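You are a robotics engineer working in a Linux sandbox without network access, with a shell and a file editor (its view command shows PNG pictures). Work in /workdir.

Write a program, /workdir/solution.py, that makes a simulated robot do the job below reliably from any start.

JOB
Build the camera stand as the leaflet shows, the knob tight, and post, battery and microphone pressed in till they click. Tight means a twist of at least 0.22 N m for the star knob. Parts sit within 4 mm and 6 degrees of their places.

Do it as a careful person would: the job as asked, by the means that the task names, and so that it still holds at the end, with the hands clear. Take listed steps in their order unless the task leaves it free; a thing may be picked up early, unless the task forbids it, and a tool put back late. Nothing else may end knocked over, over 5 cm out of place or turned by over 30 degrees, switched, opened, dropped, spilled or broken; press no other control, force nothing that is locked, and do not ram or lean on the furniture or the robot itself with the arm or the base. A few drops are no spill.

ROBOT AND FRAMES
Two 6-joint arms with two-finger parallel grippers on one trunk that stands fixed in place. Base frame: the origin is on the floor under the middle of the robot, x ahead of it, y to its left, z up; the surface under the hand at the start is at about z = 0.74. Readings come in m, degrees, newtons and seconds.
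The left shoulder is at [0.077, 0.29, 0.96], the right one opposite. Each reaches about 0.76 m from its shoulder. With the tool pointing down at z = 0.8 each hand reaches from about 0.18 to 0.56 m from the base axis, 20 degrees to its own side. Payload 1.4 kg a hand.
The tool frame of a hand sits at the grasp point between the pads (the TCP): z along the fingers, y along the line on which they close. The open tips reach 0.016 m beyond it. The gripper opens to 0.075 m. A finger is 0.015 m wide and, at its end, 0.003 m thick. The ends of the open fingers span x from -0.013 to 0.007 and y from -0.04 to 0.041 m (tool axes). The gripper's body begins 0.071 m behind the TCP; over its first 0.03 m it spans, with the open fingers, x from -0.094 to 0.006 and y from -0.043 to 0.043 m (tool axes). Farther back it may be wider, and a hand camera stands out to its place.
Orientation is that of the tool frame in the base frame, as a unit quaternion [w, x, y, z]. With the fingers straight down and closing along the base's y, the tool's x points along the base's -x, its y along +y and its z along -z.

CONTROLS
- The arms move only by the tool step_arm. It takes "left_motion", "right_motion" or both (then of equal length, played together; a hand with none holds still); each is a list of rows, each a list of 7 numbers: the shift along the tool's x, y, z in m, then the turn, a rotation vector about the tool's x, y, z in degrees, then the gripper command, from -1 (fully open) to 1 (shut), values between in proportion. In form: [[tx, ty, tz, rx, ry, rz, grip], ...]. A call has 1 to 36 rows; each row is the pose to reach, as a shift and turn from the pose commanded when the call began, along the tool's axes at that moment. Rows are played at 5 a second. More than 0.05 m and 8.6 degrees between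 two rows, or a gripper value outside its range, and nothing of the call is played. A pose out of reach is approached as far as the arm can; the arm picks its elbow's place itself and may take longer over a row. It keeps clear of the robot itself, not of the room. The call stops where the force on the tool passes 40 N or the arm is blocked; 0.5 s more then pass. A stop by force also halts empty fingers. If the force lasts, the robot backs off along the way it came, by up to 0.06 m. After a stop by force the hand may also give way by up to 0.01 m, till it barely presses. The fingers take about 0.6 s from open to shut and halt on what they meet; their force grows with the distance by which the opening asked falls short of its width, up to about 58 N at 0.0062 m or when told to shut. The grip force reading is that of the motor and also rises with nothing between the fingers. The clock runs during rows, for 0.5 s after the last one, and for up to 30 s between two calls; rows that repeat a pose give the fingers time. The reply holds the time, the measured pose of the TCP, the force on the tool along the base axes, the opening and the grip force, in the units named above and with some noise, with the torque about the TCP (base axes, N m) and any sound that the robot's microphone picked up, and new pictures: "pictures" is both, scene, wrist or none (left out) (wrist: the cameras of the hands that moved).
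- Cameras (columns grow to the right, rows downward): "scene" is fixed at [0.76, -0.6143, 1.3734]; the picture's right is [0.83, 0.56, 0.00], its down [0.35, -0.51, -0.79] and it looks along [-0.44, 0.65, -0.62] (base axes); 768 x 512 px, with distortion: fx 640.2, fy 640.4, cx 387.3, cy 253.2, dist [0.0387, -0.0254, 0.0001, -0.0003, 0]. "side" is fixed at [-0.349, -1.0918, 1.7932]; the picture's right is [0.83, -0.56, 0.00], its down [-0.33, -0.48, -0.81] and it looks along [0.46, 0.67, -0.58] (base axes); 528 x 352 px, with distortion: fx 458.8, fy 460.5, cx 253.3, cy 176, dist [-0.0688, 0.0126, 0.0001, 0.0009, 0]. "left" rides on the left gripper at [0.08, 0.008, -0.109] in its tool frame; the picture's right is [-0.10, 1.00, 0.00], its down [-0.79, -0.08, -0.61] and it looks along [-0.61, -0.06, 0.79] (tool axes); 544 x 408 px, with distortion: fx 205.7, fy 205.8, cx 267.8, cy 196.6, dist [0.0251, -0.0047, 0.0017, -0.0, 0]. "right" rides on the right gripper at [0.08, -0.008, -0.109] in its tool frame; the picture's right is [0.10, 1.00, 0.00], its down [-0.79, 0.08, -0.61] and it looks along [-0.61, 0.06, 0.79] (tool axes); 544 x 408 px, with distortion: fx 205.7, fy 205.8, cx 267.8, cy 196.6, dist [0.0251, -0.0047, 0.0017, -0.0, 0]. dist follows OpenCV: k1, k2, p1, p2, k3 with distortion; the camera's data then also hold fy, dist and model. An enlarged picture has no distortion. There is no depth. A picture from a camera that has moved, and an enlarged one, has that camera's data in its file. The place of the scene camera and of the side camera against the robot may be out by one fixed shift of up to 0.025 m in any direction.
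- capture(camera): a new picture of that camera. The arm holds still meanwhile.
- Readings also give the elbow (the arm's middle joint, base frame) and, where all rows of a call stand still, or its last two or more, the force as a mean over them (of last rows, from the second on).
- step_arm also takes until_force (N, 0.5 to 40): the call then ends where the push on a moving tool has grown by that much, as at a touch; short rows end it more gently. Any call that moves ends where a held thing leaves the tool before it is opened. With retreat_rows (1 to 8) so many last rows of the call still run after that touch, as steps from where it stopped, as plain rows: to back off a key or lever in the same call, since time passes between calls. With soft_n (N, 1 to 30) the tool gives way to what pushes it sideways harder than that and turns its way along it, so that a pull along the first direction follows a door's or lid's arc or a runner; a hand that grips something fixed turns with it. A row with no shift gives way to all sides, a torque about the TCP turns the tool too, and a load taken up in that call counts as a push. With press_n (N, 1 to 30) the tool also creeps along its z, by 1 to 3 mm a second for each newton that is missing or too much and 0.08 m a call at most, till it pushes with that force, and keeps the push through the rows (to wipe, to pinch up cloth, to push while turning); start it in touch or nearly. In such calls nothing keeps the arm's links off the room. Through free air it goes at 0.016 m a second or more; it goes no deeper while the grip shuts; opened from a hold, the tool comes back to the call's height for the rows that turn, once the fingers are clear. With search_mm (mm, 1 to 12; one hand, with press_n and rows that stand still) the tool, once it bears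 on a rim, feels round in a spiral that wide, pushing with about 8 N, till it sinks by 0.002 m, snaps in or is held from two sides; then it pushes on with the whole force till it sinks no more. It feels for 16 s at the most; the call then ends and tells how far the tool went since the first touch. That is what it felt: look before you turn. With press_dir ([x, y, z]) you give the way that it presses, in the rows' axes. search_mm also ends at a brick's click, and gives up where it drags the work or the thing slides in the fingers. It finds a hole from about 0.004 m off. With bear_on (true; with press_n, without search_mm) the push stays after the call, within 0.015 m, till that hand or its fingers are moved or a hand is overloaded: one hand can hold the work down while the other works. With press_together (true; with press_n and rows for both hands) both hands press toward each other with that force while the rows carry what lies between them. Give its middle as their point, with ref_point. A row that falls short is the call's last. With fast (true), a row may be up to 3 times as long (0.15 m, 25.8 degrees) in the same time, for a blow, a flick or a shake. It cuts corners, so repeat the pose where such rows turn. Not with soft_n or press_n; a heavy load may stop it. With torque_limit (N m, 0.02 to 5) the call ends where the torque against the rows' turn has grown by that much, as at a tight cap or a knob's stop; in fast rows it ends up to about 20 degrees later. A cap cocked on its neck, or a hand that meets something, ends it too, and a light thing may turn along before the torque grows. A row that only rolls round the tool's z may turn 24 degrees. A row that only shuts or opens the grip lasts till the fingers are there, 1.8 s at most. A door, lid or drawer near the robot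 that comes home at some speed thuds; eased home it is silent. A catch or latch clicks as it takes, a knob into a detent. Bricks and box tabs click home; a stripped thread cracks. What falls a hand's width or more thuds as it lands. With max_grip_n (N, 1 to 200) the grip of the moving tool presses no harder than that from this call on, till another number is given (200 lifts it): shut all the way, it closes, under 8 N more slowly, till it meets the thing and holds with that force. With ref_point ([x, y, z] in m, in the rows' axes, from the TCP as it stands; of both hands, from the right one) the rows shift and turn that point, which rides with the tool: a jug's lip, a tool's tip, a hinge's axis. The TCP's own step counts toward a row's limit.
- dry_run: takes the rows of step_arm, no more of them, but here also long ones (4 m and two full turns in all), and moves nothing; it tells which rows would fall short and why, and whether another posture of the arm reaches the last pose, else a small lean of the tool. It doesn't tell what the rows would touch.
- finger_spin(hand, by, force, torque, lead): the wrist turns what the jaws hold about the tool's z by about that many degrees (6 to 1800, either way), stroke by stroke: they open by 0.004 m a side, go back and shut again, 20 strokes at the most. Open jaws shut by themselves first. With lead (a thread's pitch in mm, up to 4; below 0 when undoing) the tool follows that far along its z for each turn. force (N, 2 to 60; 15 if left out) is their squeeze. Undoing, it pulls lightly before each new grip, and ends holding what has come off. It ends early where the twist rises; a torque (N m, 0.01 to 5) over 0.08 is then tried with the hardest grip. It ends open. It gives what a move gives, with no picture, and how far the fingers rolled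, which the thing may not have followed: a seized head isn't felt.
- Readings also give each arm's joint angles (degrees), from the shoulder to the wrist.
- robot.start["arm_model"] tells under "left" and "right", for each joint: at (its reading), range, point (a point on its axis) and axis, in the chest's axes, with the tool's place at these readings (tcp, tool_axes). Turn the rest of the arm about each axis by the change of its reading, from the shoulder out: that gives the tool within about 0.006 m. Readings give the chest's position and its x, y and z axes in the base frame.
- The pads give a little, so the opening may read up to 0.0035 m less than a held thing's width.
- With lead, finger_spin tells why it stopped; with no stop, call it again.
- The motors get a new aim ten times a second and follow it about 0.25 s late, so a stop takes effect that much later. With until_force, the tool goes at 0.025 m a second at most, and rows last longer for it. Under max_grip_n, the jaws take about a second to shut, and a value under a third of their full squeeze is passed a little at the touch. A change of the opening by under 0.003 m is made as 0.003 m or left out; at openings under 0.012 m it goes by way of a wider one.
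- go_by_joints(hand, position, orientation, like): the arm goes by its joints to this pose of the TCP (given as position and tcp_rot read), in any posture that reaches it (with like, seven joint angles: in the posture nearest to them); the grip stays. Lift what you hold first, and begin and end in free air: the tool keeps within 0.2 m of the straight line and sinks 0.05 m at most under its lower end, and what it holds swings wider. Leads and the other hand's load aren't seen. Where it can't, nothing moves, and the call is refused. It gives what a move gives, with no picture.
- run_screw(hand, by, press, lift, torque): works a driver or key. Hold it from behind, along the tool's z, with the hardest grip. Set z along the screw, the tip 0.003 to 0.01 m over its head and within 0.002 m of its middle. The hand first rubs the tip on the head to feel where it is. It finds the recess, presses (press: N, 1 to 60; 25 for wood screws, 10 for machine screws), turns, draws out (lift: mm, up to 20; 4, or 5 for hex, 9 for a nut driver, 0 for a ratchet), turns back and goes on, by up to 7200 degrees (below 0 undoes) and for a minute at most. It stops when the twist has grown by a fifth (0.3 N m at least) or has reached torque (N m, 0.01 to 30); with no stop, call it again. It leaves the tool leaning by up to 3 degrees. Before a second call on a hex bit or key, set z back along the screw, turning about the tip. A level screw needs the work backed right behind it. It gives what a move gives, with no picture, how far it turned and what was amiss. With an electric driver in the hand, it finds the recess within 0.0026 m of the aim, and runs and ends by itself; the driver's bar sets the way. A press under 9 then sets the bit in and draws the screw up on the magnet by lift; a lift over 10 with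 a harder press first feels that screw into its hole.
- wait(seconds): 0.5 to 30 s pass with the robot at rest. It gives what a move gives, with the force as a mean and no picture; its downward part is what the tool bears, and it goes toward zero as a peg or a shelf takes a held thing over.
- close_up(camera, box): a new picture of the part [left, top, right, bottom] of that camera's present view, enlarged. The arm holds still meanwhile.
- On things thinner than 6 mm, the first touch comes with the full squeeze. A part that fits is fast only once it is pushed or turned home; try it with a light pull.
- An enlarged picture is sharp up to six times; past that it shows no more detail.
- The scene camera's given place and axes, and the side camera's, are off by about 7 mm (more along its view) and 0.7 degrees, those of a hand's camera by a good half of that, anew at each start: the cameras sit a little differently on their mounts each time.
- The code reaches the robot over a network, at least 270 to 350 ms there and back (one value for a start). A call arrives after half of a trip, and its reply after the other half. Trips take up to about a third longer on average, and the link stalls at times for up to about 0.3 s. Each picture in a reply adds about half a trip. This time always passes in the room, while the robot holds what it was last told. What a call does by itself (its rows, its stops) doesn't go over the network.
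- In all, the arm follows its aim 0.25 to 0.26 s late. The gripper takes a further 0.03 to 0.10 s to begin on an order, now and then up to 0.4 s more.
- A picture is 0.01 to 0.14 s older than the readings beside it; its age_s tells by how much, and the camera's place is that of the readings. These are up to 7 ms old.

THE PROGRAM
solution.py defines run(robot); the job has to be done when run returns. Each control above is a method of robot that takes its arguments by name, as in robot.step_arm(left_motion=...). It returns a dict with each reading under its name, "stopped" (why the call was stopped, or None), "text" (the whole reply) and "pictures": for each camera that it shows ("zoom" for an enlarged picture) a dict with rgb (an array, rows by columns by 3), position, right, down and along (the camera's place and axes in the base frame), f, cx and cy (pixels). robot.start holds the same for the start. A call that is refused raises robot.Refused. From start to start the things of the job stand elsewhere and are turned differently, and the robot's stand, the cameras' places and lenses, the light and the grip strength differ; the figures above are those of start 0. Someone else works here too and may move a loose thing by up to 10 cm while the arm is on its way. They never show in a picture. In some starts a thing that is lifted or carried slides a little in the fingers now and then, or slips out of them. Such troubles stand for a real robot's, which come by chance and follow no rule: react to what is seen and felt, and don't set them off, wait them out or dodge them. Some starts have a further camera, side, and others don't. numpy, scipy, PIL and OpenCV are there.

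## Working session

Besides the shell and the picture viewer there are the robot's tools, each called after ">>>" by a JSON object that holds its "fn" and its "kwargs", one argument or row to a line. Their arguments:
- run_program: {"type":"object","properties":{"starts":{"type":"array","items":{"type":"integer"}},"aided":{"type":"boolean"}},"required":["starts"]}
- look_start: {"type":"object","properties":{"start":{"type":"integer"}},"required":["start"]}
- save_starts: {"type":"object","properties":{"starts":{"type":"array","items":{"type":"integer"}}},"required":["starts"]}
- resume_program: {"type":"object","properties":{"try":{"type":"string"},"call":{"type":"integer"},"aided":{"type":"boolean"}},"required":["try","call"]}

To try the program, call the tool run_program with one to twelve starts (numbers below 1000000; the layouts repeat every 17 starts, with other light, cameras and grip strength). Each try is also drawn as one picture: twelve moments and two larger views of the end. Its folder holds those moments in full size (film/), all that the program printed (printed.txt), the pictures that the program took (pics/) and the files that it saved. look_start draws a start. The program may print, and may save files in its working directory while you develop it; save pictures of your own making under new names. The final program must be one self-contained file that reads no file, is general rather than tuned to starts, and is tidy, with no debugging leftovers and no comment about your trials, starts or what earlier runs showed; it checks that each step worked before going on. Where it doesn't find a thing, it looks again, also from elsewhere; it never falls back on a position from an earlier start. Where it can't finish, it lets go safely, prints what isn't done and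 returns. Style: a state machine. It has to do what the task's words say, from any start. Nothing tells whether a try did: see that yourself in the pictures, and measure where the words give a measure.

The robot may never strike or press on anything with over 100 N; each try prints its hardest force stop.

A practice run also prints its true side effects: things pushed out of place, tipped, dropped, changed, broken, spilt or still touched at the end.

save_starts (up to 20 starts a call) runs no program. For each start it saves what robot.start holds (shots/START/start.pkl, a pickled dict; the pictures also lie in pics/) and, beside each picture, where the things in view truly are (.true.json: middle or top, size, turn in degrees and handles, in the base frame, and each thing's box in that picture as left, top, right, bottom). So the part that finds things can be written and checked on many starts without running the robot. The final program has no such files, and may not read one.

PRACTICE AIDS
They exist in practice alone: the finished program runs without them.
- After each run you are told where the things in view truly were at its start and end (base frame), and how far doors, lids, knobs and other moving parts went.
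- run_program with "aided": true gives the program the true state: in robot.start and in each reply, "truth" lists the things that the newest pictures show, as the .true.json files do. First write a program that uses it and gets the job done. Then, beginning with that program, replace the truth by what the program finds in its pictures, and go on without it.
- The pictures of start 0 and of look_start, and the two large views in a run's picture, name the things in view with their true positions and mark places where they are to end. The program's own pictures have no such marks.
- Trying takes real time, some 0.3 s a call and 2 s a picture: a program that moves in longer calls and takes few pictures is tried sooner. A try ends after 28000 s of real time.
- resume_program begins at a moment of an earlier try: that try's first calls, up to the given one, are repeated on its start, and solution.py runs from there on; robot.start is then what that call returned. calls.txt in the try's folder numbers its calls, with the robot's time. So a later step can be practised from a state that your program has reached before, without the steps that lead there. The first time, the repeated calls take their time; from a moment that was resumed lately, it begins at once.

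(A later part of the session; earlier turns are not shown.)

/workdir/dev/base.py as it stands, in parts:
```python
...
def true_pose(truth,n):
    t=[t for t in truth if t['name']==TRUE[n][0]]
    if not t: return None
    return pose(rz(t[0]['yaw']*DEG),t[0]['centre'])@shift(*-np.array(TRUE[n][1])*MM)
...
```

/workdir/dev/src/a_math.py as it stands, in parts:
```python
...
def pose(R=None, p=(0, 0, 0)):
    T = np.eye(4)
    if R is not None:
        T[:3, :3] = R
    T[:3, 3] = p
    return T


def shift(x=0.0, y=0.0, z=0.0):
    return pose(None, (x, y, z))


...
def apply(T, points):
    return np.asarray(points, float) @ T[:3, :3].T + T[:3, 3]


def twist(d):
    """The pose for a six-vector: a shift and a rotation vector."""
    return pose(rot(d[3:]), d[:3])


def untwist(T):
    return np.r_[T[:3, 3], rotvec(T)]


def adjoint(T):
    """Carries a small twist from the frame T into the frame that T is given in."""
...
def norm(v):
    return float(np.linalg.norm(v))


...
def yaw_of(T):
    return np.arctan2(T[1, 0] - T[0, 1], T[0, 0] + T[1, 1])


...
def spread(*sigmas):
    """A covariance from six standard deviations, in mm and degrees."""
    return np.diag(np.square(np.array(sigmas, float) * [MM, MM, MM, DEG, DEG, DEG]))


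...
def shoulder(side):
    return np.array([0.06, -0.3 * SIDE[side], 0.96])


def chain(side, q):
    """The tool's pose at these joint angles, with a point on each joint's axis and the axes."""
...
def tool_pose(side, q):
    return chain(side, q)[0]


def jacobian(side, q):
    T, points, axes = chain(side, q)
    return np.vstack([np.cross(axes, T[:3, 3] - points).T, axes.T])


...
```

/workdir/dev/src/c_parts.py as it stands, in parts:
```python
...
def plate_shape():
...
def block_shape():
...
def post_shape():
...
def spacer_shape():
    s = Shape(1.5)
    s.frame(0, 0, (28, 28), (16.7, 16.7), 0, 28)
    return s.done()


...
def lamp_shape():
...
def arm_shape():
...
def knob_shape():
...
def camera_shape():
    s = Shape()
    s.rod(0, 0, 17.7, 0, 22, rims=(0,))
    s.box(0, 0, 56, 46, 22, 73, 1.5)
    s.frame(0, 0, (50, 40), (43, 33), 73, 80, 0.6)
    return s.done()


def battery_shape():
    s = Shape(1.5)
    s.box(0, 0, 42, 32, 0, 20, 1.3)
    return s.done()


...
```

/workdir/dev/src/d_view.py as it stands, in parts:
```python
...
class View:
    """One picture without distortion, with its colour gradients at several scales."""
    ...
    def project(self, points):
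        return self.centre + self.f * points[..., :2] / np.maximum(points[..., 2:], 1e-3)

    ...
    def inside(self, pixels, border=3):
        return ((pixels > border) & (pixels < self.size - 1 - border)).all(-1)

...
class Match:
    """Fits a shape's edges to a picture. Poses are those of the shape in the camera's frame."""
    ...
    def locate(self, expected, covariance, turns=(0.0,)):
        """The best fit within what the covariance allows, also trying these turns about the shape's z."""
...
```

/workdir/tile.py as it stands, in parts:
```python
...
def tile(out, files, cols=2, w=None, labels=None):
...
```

View /workdir/view/leaf.png

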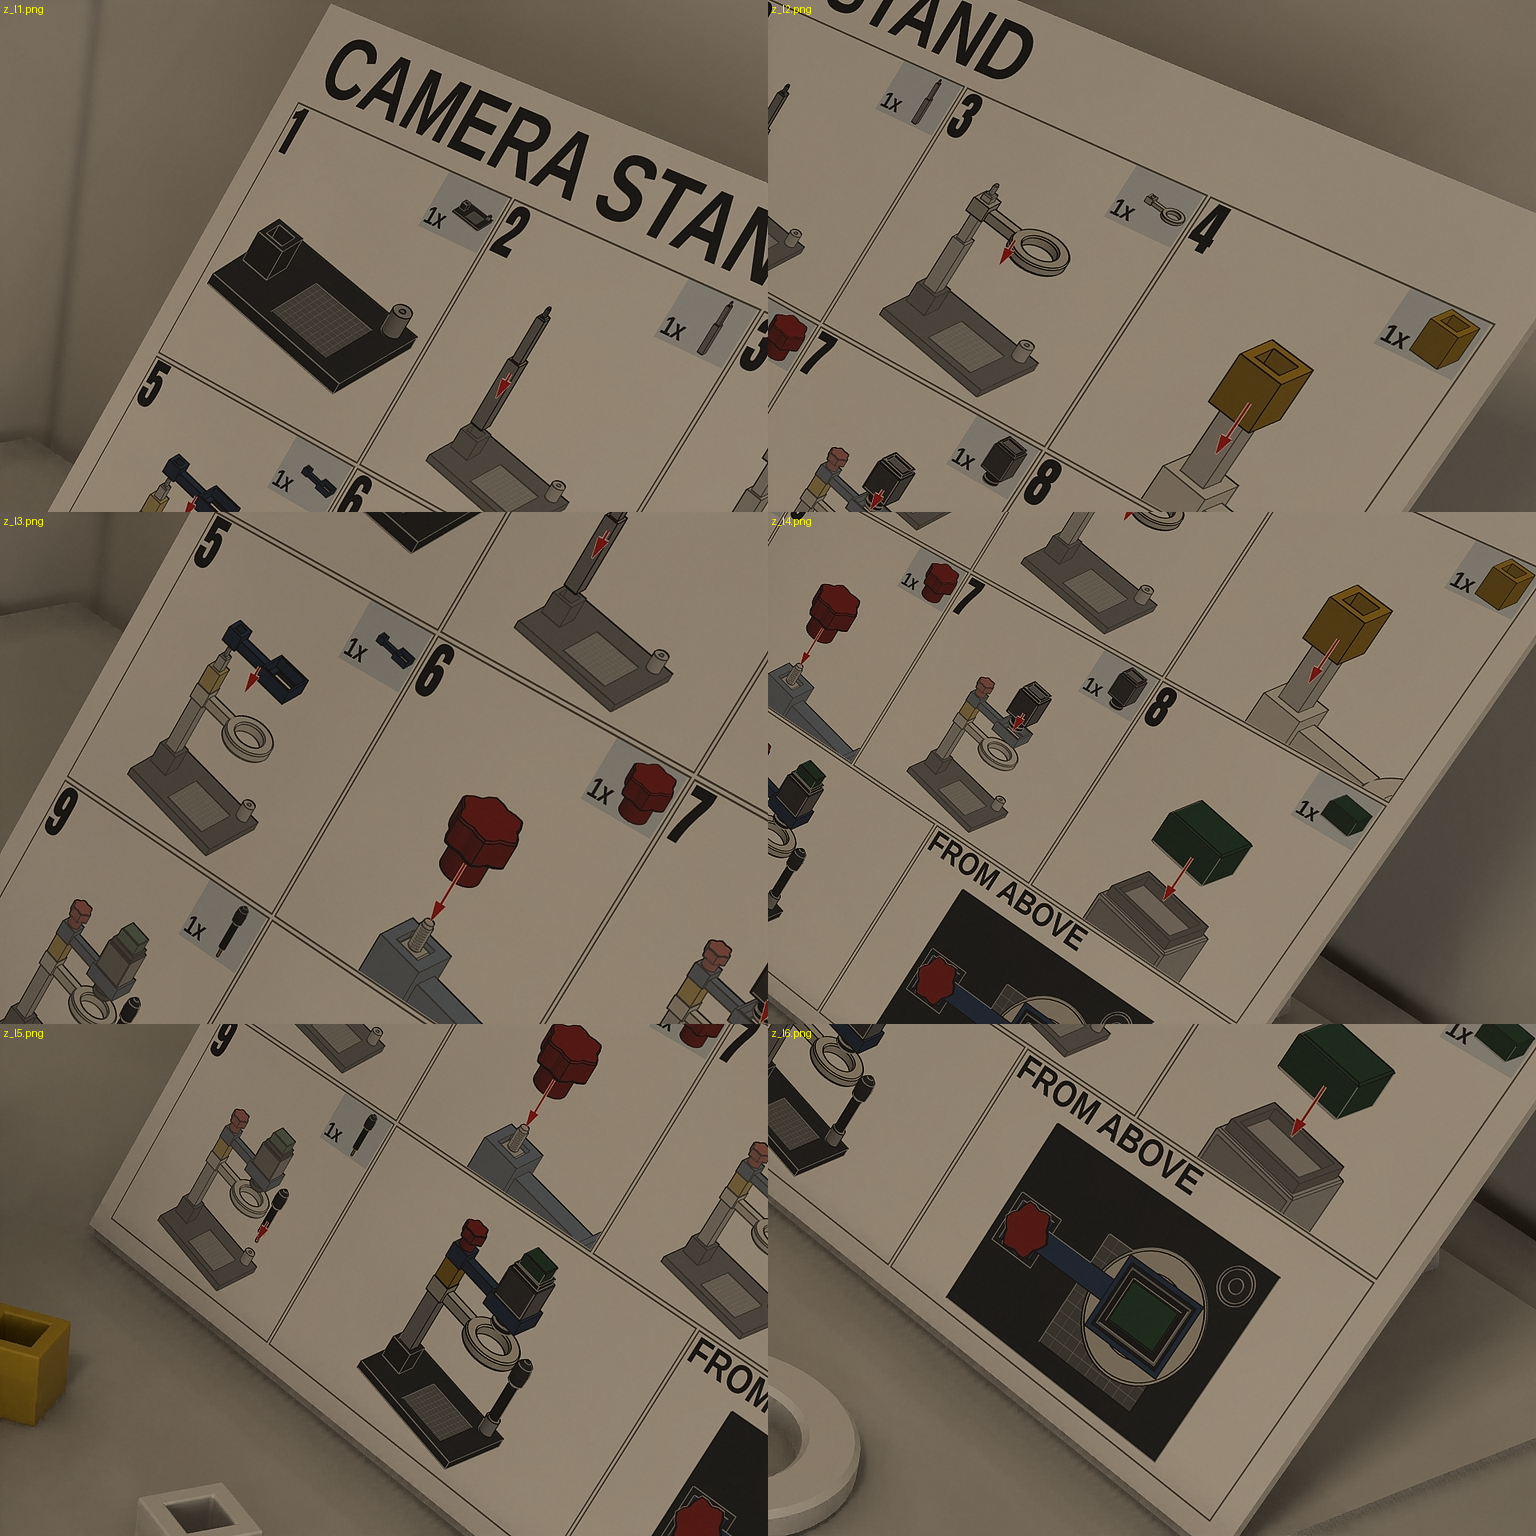

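>>> {"fn": "save_starts", "kwargs": {
  "starts": [17,18,19,20,21,22,23,24,25,26,27,28,29,30,31,32,33,34,35,36]
}}

```text
shots/17: start.pkl, pics/000_scene.true.json, pics/000_right.true.json, pics/000_left.true.json, pics/000_side.true.json
shots/18: start.pkl, pics/000_scene.true.json, pics/000_right.true.json, pics/000_left.true.json, pics/000_side.true.json
shots/19: start.pkl, pics/000_scene.true.json, pics/000_right.true.json, pics/000_left.true.json, pics/000_side.true.json
shots/20: start.pkl, pics/000_scene.true.json, pics/000_right.true.json, pics/000_left.true.json, pics/000_side.true.json
shots/21: start.pkl, pics/000_scene.true.json, pics/000_right.true.json, pics/000_left.true.json, pics/000_side.true.json
shots/22: start.pkl, pics/000_scene.true.json, pics/000_right.true.json, pics/000_left.true.json, pics/000_side.true.json
shots/23: start.pkl, pics/000_scene.true.json, pics/000_right.true.json, pics/000_left.true.json, pics/000_side.true.json
shots/24: start.pkl, pics/000_scene.true.json, pics/000_right.true.json, pics/000_left.true.json, pics/000_side.true.json
shots/25: start.pkl, pics/000_scene.true.json, pics/000_right.true.json, pics/000_left.true.json, pics/000_side.true.json
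shots/26: start.pkl, pics/000_scene.true.json, pics/000_right.true.json, pics/000_left.true.json, pics/000_side.true.json
shots/27: start.pkl, pics/000_scene.true.json, pics/000_right.true.json, pics/000_left.true.json, pics/000_side.true.json
shots/28: start.pkl, pics/000_scene.true.json, pics/000_right.true.json, pics/000_left.true.json, pics/000_side.true.json
shots/29: start.pkl, pics/000_scene.true.json, pics/000_right.true.json, pics/000_left.true.json, pics/000_side.true.json
shots/30: start.pkl, pics/000_scene.true.json, pics/000_right.true.json, pics/000_left.true.json, pics/000_side.true.json
shots/31: start.pkl, pics/000_scene.true.json, pics/000_right.true.json, pics/000_left.true.json, pics/000_side.true.json
shots/32: start.pkl, pics/000_scene.true.json, pics/000_right.true.json, pics/000_left.true.json, pics/000_side.true.json
shots/33: start.pkl, pics/000_scene.true.json, pics/000_right.true.json, pics/000_left.true.json, pics/000_side.true.json
shots/34: start.pkl, pics/000_scene.true.json, pics/000_right.true.json, pics/000_left.true.json, pics/000_side.true.json
shots/35: start.pkl, pics/000_scene.true.json, pics/000_right.true.json, pics/000_left.true.json, pics/000_side.true.json
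shots/36: start.pkl, pics/000_scene.true.json, pics/000_right.true.json, pics/000_left.true.json, pics/000_side.true.json
```

>>> {"fn": "save_starts", "kwargs": {
  "starts": [37,38,39,40,41,42,43,44,45,46,47,48,49,50]
}}

```text
shots/37: start.pkl, pics/000_scene.true.json, pics/000_right.true.json, pics/000_left.true.json, pics/000_side.true.json
shots/38: start.pkl, pics/000_scene.true.json, pics/000_right.true.json, pics/000_left.true.json, pics/000_side.true.json
shots/39: start.pkl, pics/000_scene.true.json, pics/000_right.true.json, pics/000_left.true.json, pics/000_side.true.json
shots/40: start.pkl, pics/000_scene.true.json, pics/000_right.true.json, pics/000_left.true.json, pics/000_side.true.json
shots/41: start.pkl, pics/000_scene.true.json, pics/000_right.true.json, pics/000_left.true.json, pics/000_side.true.json
shots/42: start.pkl, pics/000_scene.true.json, pics/000_right.true.json, pics/000_left.true.json, pics/000_side.true.json
shots/43: start.pkl, pics/000_scene.true.json, pics/000_right.true.json, pics/000_left.true.json, pics/000_side.true.json
shots/44: start.pkl, pics/000_scene.true.json, pics/000_right.true.json, pics/000_left.true.json, pics/000_side.true.json
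shots/45: start.pkl, pics/000_scene.true.json, pics/000_right.true.json, pics/000_left.true.json, pics/000_side.true.json
shots/46: start.pkl, pics/000_scene.true.json, pics/000_right.true.json, pics/000_left.true.json, pics/000_side.true.json
shots/47: start.pkl, pics/000_scene.true.json, pics/000_right.true.json, pics/000_left.true.json, pics/000_side.true.json
shots/48: start.pkl, pics/000_scene.true.json, pics/000_right.true.json, pics/000_left.true.json, pics/000_side.true.json
shots/49: start.pkl, pics/000_scene.true.json, pics/000_right.true.json, pics/000_left.true.json, pics/000_side.true.json
shots/50: start.pkl, pics/000_scene.true.json, pics/000_right.true.json, pics/000_left.true.json, pics/000_side.true.json
```

```bash
cd /workdir
cd dev; export OMP_NUM_THREADS=1 OPENBLAS_NUM_THREADS=1; cat >> base.py <<'E'
import json
def shot(s):
    st=pickle.load(open(f'/workdir/shots/{s}/start.pkl','rb'));tr={}
    for f in glob.glob(f'/workdir/shots/{s}/pics/*.true.json'):
        for t in json.load(open(f))['things']: tr[t['name']]=t
    return st,list(tr.values())
E
python3 - <<'E'
from base import *
ims=[]
for s in range(17,51):
    st,tr=shot(s)
    if s%2==0 and len(ims)<16: ims.append(st['pictures']['scene']['rgb'])
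    L=[(t['name'][:5],t['centre'],t['yaw']) for t in tr if 'leaflet' in t['name']]
    p=true_pose(tr,'plate')
    if s<34: print(s,[t['foot_top_z'][0] for t in tr if t['name']=='stand plate'],p[:2,3],round(yaw_of(p)/DEG),L,'cam',round(yaw_of(true_pose(tr,'camera'))/DEG),list(st['pictures']))
tile('/workdir/view/v.png',ims,4,480)
E
```

```text
17 [0.74] [ 0.41 -0.09] -85 [] cam 11 ['scene', 'right', 'left', 'side']
18 [0.74] [0.44 0.07] -89 [] cam -48 ['scene', 'right', 'left', 'side']
19 [0.74] [ 0.47 -0.06] 87 [] cam -174 ['scene', 'right', 'left', 'side']
20 [0.74] [ 0.47 -0.08] -89 [] cam -89 ['scene', 'right', 'left', 'side']
21 [0.74] [ 0.4  -0.17] 77 [] cam -92 ['scene', 'right', 'left', 'side']
22 [0.74] [0.48 0.04] -95 [] cam 152 ['scene', 'right', 'left', 'side']
23 [0.74] [0.39 0.01] -85 [] cam -119 ['scene', 'right', 'left', 'side']
24 [0.74] [ 0.4  -0.04] 91 [] cam -163 ['scene', 'right', 'left', 'side']
25 [0.74] [ 0.48 -0.06] -96 [] cam 7 ['scene', 'right', 'left', 'side']
26 [0.74] [0.48 0.03] -90 [] cam -71 ['scene', 'right', 'left', 'side']
27 [0.74] [ 0.38 -0.11] -84 [('stand', [0.716, -0.076, 0.873], -95.0)] cam 96 ['scene', 'right', 'left', 'side']
28 [0.74] [ 0.47 -0.15] 95 [] cam -46 ['scene', 'right', 'left', 'side']
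29 [0.74] [ 0.48 -0.11] -94 [] cam 119 ['scene', 'right', 'left', 'side']
30 [0.74] [ 0.44 -0.02] -91 [] cam -25 ['scene', 'right', 'left', 'side']
31 [0.74] [ 0.37 -0.06] 92 [] cam -110 ['scene', 'right', 'left', 'side']
32 [0.74] [ 0.48 -0.03] -90 [] cam 101 ['scene', 'right', 'left', 'side']
33 [0.74] [0.39 0.01] -87 [] cam 79 ['scene', 'right', 'left', 'side']
```

View /workdir/view/v.png

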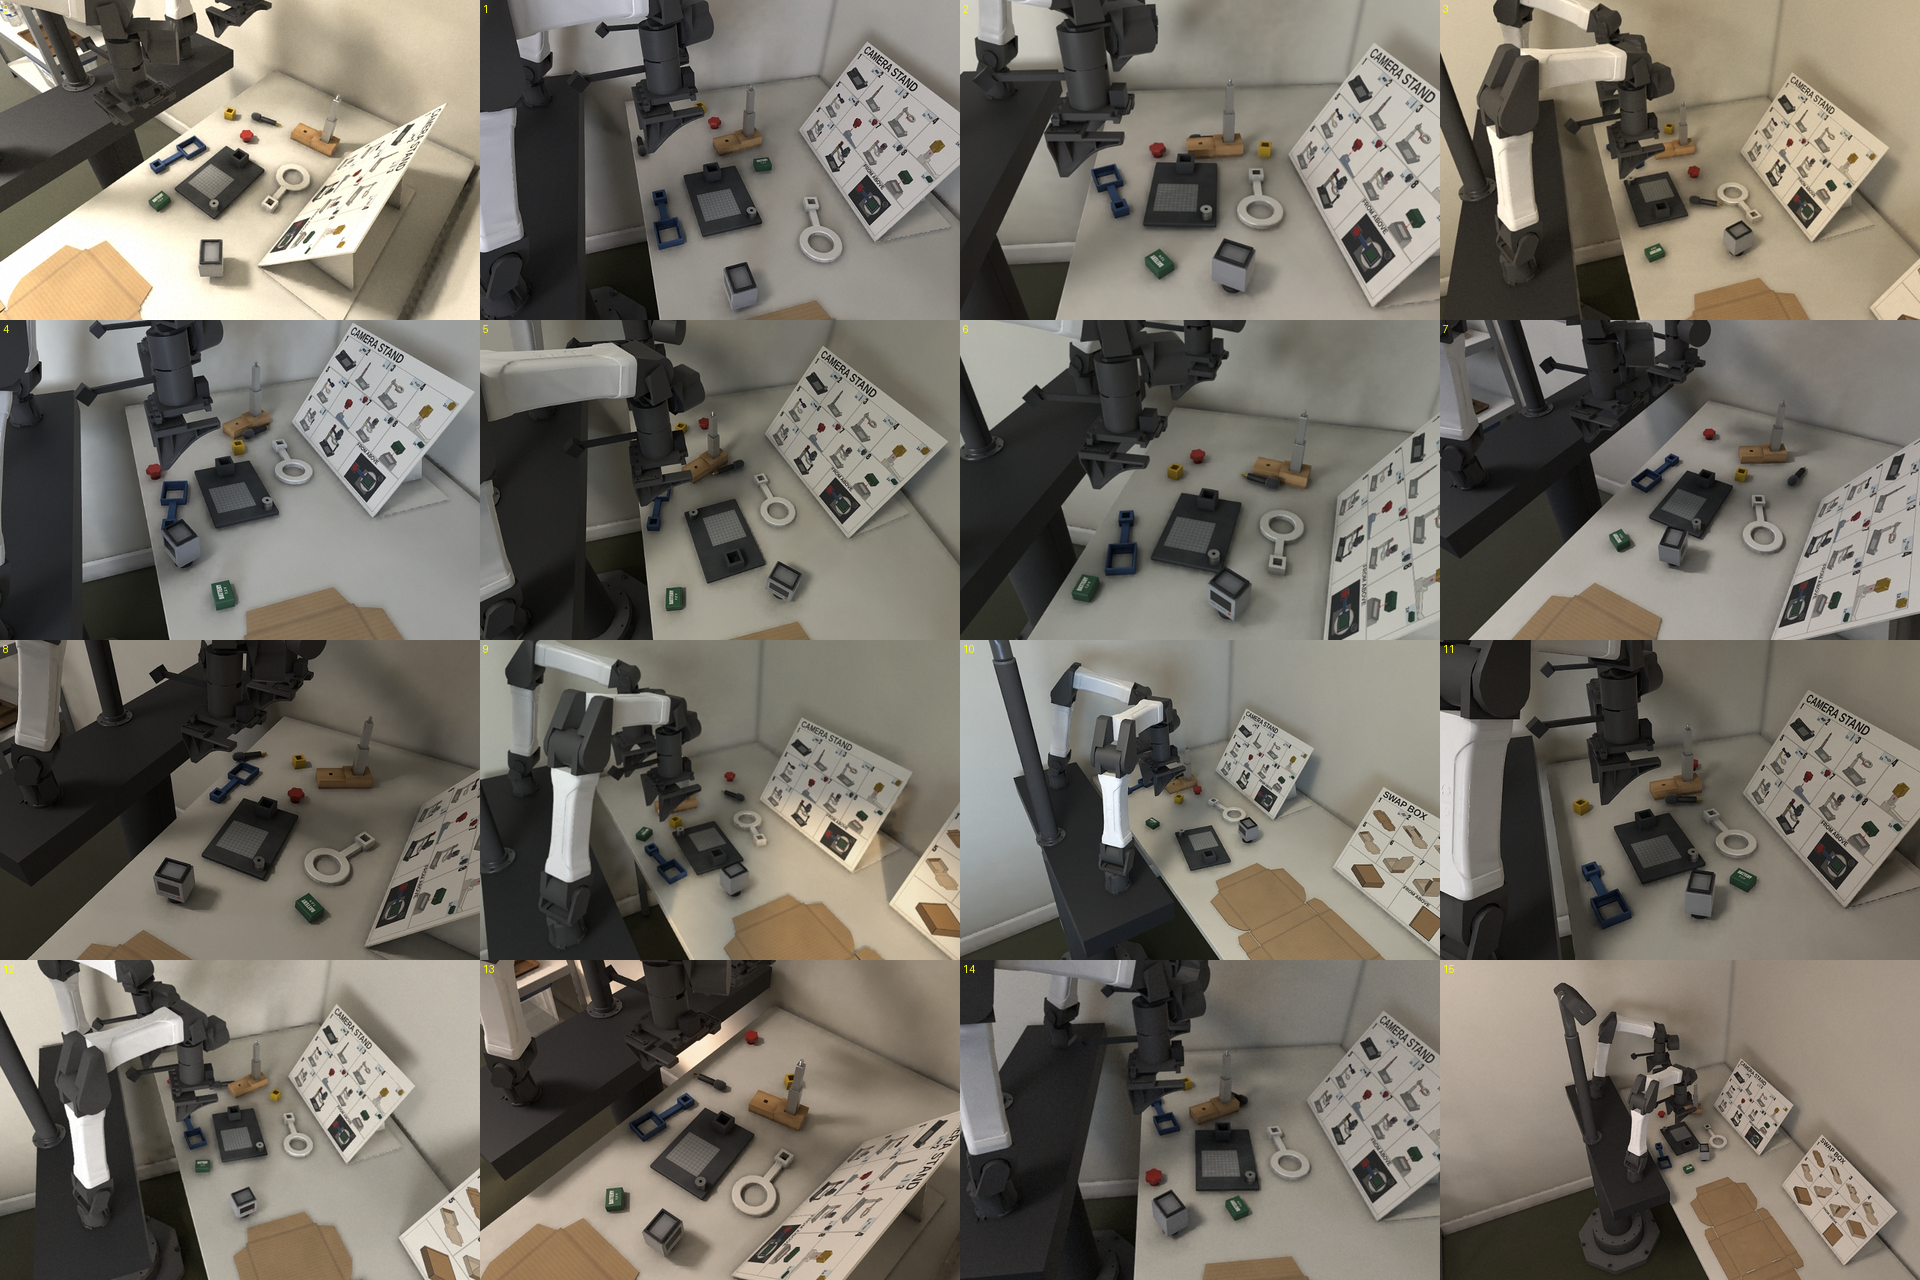

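```bash
cd /workdir/dev; export OMP_NUM_THREADS=1 OPENBLAS_NUM_THREADS=1; cat > src/e_belief.py <<'E'


# ------------------------------------------------------------------ belief

TABLE = 0.74
SETTLED = (0.03, 0.03, 0.03, 0.02, 0.02, 0.02)
BACKLASH = 0.13 * DEG
WANDER = np.radians([0.08, 0.1, 0.15, 0.2, 0.15, 0.15])


def gravity_torques(side, q):
    T, points, axes = chain(side, q)
    links = [(1, 1.3, (points[1] + points[2]) / 2), (2, 1.0, (points[2] + points[3]) / 2),
             (3, 0.45, (points[3] + points[4]) / 2), (4, 0.4, points[4]), (5, 0.7, points[4] + 0.08 * T[:3, 2])]
    torques = np.zeros(6)
    for last, mass, middle in links:
        lever = middle - points[:last + 1]
        torques[:last + 1] += 9.81 * mass * (lever[:, 0] * axes[:last + 1, 1] - lever[:, 1] * axes[:last + 1, 0])
    return torques


def about(T, point, covariance):
    """A covariance given in the base's axes about a point, as one of the twist of the frame T."""
    A = adjoint(inv(T) @ shift(*point))
    return A @ covariance @ A.T


class Belief:
    """Where cameras, hands and parts truly are: a Kalman filter over a tree of frames.

    A hand's frame follows from its joint readings and their errors (offset, sag and a wandering rest).
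    Every other frame has a pose in its parent, which is None for the room.
    """

    def __init__(self):
        self.covariance = np.zeros((0, 0))
        self.slot, self.value, self.parent = {}, {}, {}
        self.joints, self.play = {}, {}

    def __contains__(self, name):
        return name in self.value

    def put(self, name, parent, value, covariance):
        if name not in self.slot:
            self.slot[name] = slice(len(self.covariance), len(self.covariance) + len(covariance))
            self.covariance = np.pad(self.covariance, (0, len(covariance)))
        at = self.slot[name]
        self.covariance[at], self.covariance[:, at] = 0, 0
        self.covariance[at, at] = covariance
        self.value[name], self.parent[name] = value, parent

    def add_arm(self, side, q):
        self.put(side + " base", None, shift(*shoulder(side)), spread(8, 4, 3, 0.5, 0.6, 0.3))
        errors = np.radians([0] * 6 + [0, 0.06, -0.04, 0.3, 0.3, 0] + [0] * 6)
        sigmas = np.r_[np.radians([0.8, 0.9, 1.1, 2.6, 1.6, 2.6, 0, 0.06, 0.15, 0.4, 0.7, 0.5]), WANDER]
        self.put(side, side + " base", errors, np.diag(sigmas ** 2))
        self.joints[side], self.play[side] = q, 0.0

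    def forget(self, name):
        self.value.pop(name, None)

    def loosen(self, name, covariance):
        self.covariance[self.slot[name], self.slot[name]] += covariance

    def note_joints(self, side, q, travel=0.0):
        """New readings; the wandering error fades and grows anew with the way travelled."""
        change = q - self.joints[side]
        self.play[side] = np.clip(self.play[side] - change[0], -BACKLASH, BACKLASH)
        self.joints[side] = q
        kept = np.exp(-max(travel, norm(change)) / 0.6)
        at = slice(self.slot[side].stop - 6, self.slot[side].stop)
        self.value[side][12:] *= kept
        self.covariance[at] *= kept
        self.covariance[:, at] *= kept
        self.covariance[at, at] += np.diag((1 - kept ** 2) * WANDER ** 2 + (0.01 * DEG) ** 2)

    def joint_error(self, side, q):
        offset, sag, wander = self.value[side].reshape(3, 6)
        return offset + sag * gravity_torques(side, q) + wander + np.eye(6)[0] * self.play[side]

    def mounting(self, side):
        return self.value[side + " base"] @ shift(*-shoulder(side))

    def where(self, name):
        if name is None:
            return np.eye(4)
        if name in SIDE:
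            q = self.joints[name]
            return self.mounting(name) @ tool_pose(name, q + self.joint_error(name, q))
        return self.where(self.parent[name]) @ self.value[name]

    def slope(self, name):
        """The frame's own twist per unit of each state."""
        J = np.zeros((6, len(self.covariance)))
        if name in SIDE:
            q = self.joints[name] + self.joint_error(name, self.joints[name])
            T = tool_pose(name, q)
            turning = adjoint(pose(T[:3, :3].T)) @ jacobian(name, q)
            J[:, self.slot[name]] = np.hstack([turning, turning * gravity_torques(name, q), turning])
            J[:, self.slot[name + " base"]] = adjoint(inv(T) @ shift(*shoulder(name)))
        elif name is not None:
            J = adjoint(inv(self.value[name])) @ self.slope(self.parent[name])
            J[:, self.slot[name]] += np.eye(6)
        return J

    def between(self, a, b):
        """The pose of b in a, and its slope."""
        T = inv(self.where(a)) @ self.where(b)
        return T, self.slope(b) - adjoint(inv(T)) @ self.slope(a)

    def doubt(self, a, b):
        """The pose of b in a, and its covariance."""
        T, J = self.between(a, b)
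        return T, J @ self.covariance @ J.T

    def observe(self, a, b, measured, covariance, extra=np.zeros(6)):
        """Takes in a measurement of b in a: the pose `measured`, moved on by the twist `extra`."""
        before, step = dict(self.value), np.zeros(len(self.covariance))
        for _ in range(3):
            T, J = self.between(a, b)
            gain = np.linalg.solve(J @ self.covariance @ J.T + covariance, J @ self.covariance).T
            step = gain @ (untwist(inv(T) @ measured) + extra + J @ step)
            for name, value in before.items():
                change = step[self.slot[name]]
                self.value[name] = value + change if name in SIDE else value @ twist(change)
        keep = np.eye(len(step)) - gain @ J
        self.covariance = keep @ self.covariance @ keep.T + gain @ covariance @ gain.T

    def transform(self, name, rows):
        F = np.eye(len(self.covariance))
        F[self.slot[name]] = rows
        self.covariance = F @ self.covariance @ F.T

    def attach(self, name, parent):
        """Hands a frame over to another parent, leaving it where it is."""
        self.value[name], J = self.between(parent, name)
        self.parent[name] = parent
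        self.transform(name, J)

    def relabel(self, name, symmetry):
        """Takes an equivalent pose of a symmetric part as its pose."""
        self.value[name] = self.value[name] @ symmetry
        self.transform(name, adjoint(inv(symmetry)) @ np.eye(len(self.covariance))[self.slot[name]])

    def root(self, name):
        """The hand that carries this part, or the lowest part of the pile that it belongs to."""
        while name not in SIDE and self.parent[name] is not None:
            name = self.parent[name]
        return name
E
cat > c1.py <<'E'
from base import *
SH=dict(plate=plate_shape(),block=block_shape(),post=post_shape(),spacer=spacer_shape(),lamp=lamp_shape(),arm=arm_shape(),knob=knob_shape(),camera=camera_shape(),battery=battery_shape())
out={n:[] for n in SH};out['table']=[]
for s in range(17,51):
    st,tr=shot(s)
    v=View(st['pictures']['scene']);W=true_pose(tr,'plate')
    f=Match(v,SH['plate']).locate(inv(v.stated_pose)@W,spread(15,15,15,1,1,1))
    if f.score<0.4: print('bad',s,f.score);continue
    E=f.pose@inv(W);img=np.log(cv2.GaussianBlur(v.rgb.astype(np.float32),(0,0),1)+8)
    g=np.array([(x,y,.74) for x in np.arange(.3,.62,.02) for y in np.arange(-.3,.3,.02)]);px=v.project(apply(E,g));px=px[v.inside(px)].round().astype(int)
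    c=img[px[:,1],px[:,0]];l=c.mean(1);ref=np.median(c[(l>=np.percentile(l,50))&(l<=np.percentile(l,90))],0)
    out['table'].append(c[l>np.percentile(l,35)][::5]-ref)
    for n,sh in SH.items():
        W=true_pose(tr,n)
        if W is None: continue
        f=Match(v,sh).locate(E@W,spread(4,4,2,.3,.3,1))
        if not f or f.score<0.45: continue
        pts=np.array([h.mean(0)+0.6*(p-h.mean(0)) for h in sh.hulls for p in h]);px=v.project(apply(f.pose,pts));px=px[v.inside(px)].round().astype(int)
        out[n].append(img[px[:,1],px[:,0]]-ref)
for n,L in out.items():
    c=np.vstack(L);F=np.c_[c[:,0]-c[:,1],c[:,2]-c[:,1],c.mean(1)]
    print(n,len(L),'r-g',np.percentile(F[:,0],[5,25,50,75,95]),'b-g',np.percentile(F[:,1],[5,25,50,75,95]),'lum',np.percentile(F[:,2],[5,25,50,75,95]))
E
python3 c1.py
```

```text
plate 34 r-g [-0.08 -0.06 -0.04 -0.02 -0.01] b-g [0.01 0.04 0.06 0.09 0.12] lum [-1.73 -1.3  -1.06 -0.68 -0.26]
block 31 r-g [0.05 0.18 0.19 0.21 0.23] b-g [-0.33 -0.3  -0.27 -0.24 -0.05] lum [-0.95 -0.67 -0.54 -0.42 -0.27]
post 22 r-g [-0.04 -0.03 -0.02 -0.    0.07] b-g [-0.08  0.01  0.03  0.04  0.06] lum [-0.65 -0.4  -0.25 -0.13  0.09]
spacer 28 r-g [0.12 0.15 0.17 0.18 0.21] b-g [-1.08 -0.95 -0.87 -0.74 -0.48] lum [-1.16 -0.87 -0.72 -0.55 -0.38]
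lamp 34 r-g [-0.03 -0.02 -0.01 -0.    0.01] b-g [-0.01  0.01  0.02  0.03  0.05] lum [-0.38 -0.04  0.13  0.22  0.34]
arm 28 r-g [-0.32 -0.28 -0.25 -0.21 -0.08] b-g [0.16 0.31 0.36 0.39 0.43] lum [-1.77 -1.39 -1.18 -0.93 -0.73]
knob 29 r-g [0.56 0.74 0.82 0.88 0.96] b-g [-0.08 -0.06 -0.04 -0.02  0.01] lum [-1.32 -1.07 -0.91 -0.79 -0.66]
camera 34 r-g [-0.06 -0.04 -0.03 -0.02  0.  ] b-g [0.02 0.05 0.08 0.09 0.11] lum [-1.44 -1.12 -0.86 -0.34 -0.02]
battery 34 r-g [-0.49 -0.44 -0.38 -0.31 -0.09] b-g [-0.21 -0.19 -0.16 -0.13 -0.01] lum [-1.25 -0.96 -0.79 -0.61 -0.06]
table 34 r-g [-0.03 -0.01 -0.    0.    0.02] b-g [-0.03 -0.01  0.    0.01  0.05] lum [-0.36 -0.16 -0.01  0.09  0.21]
```

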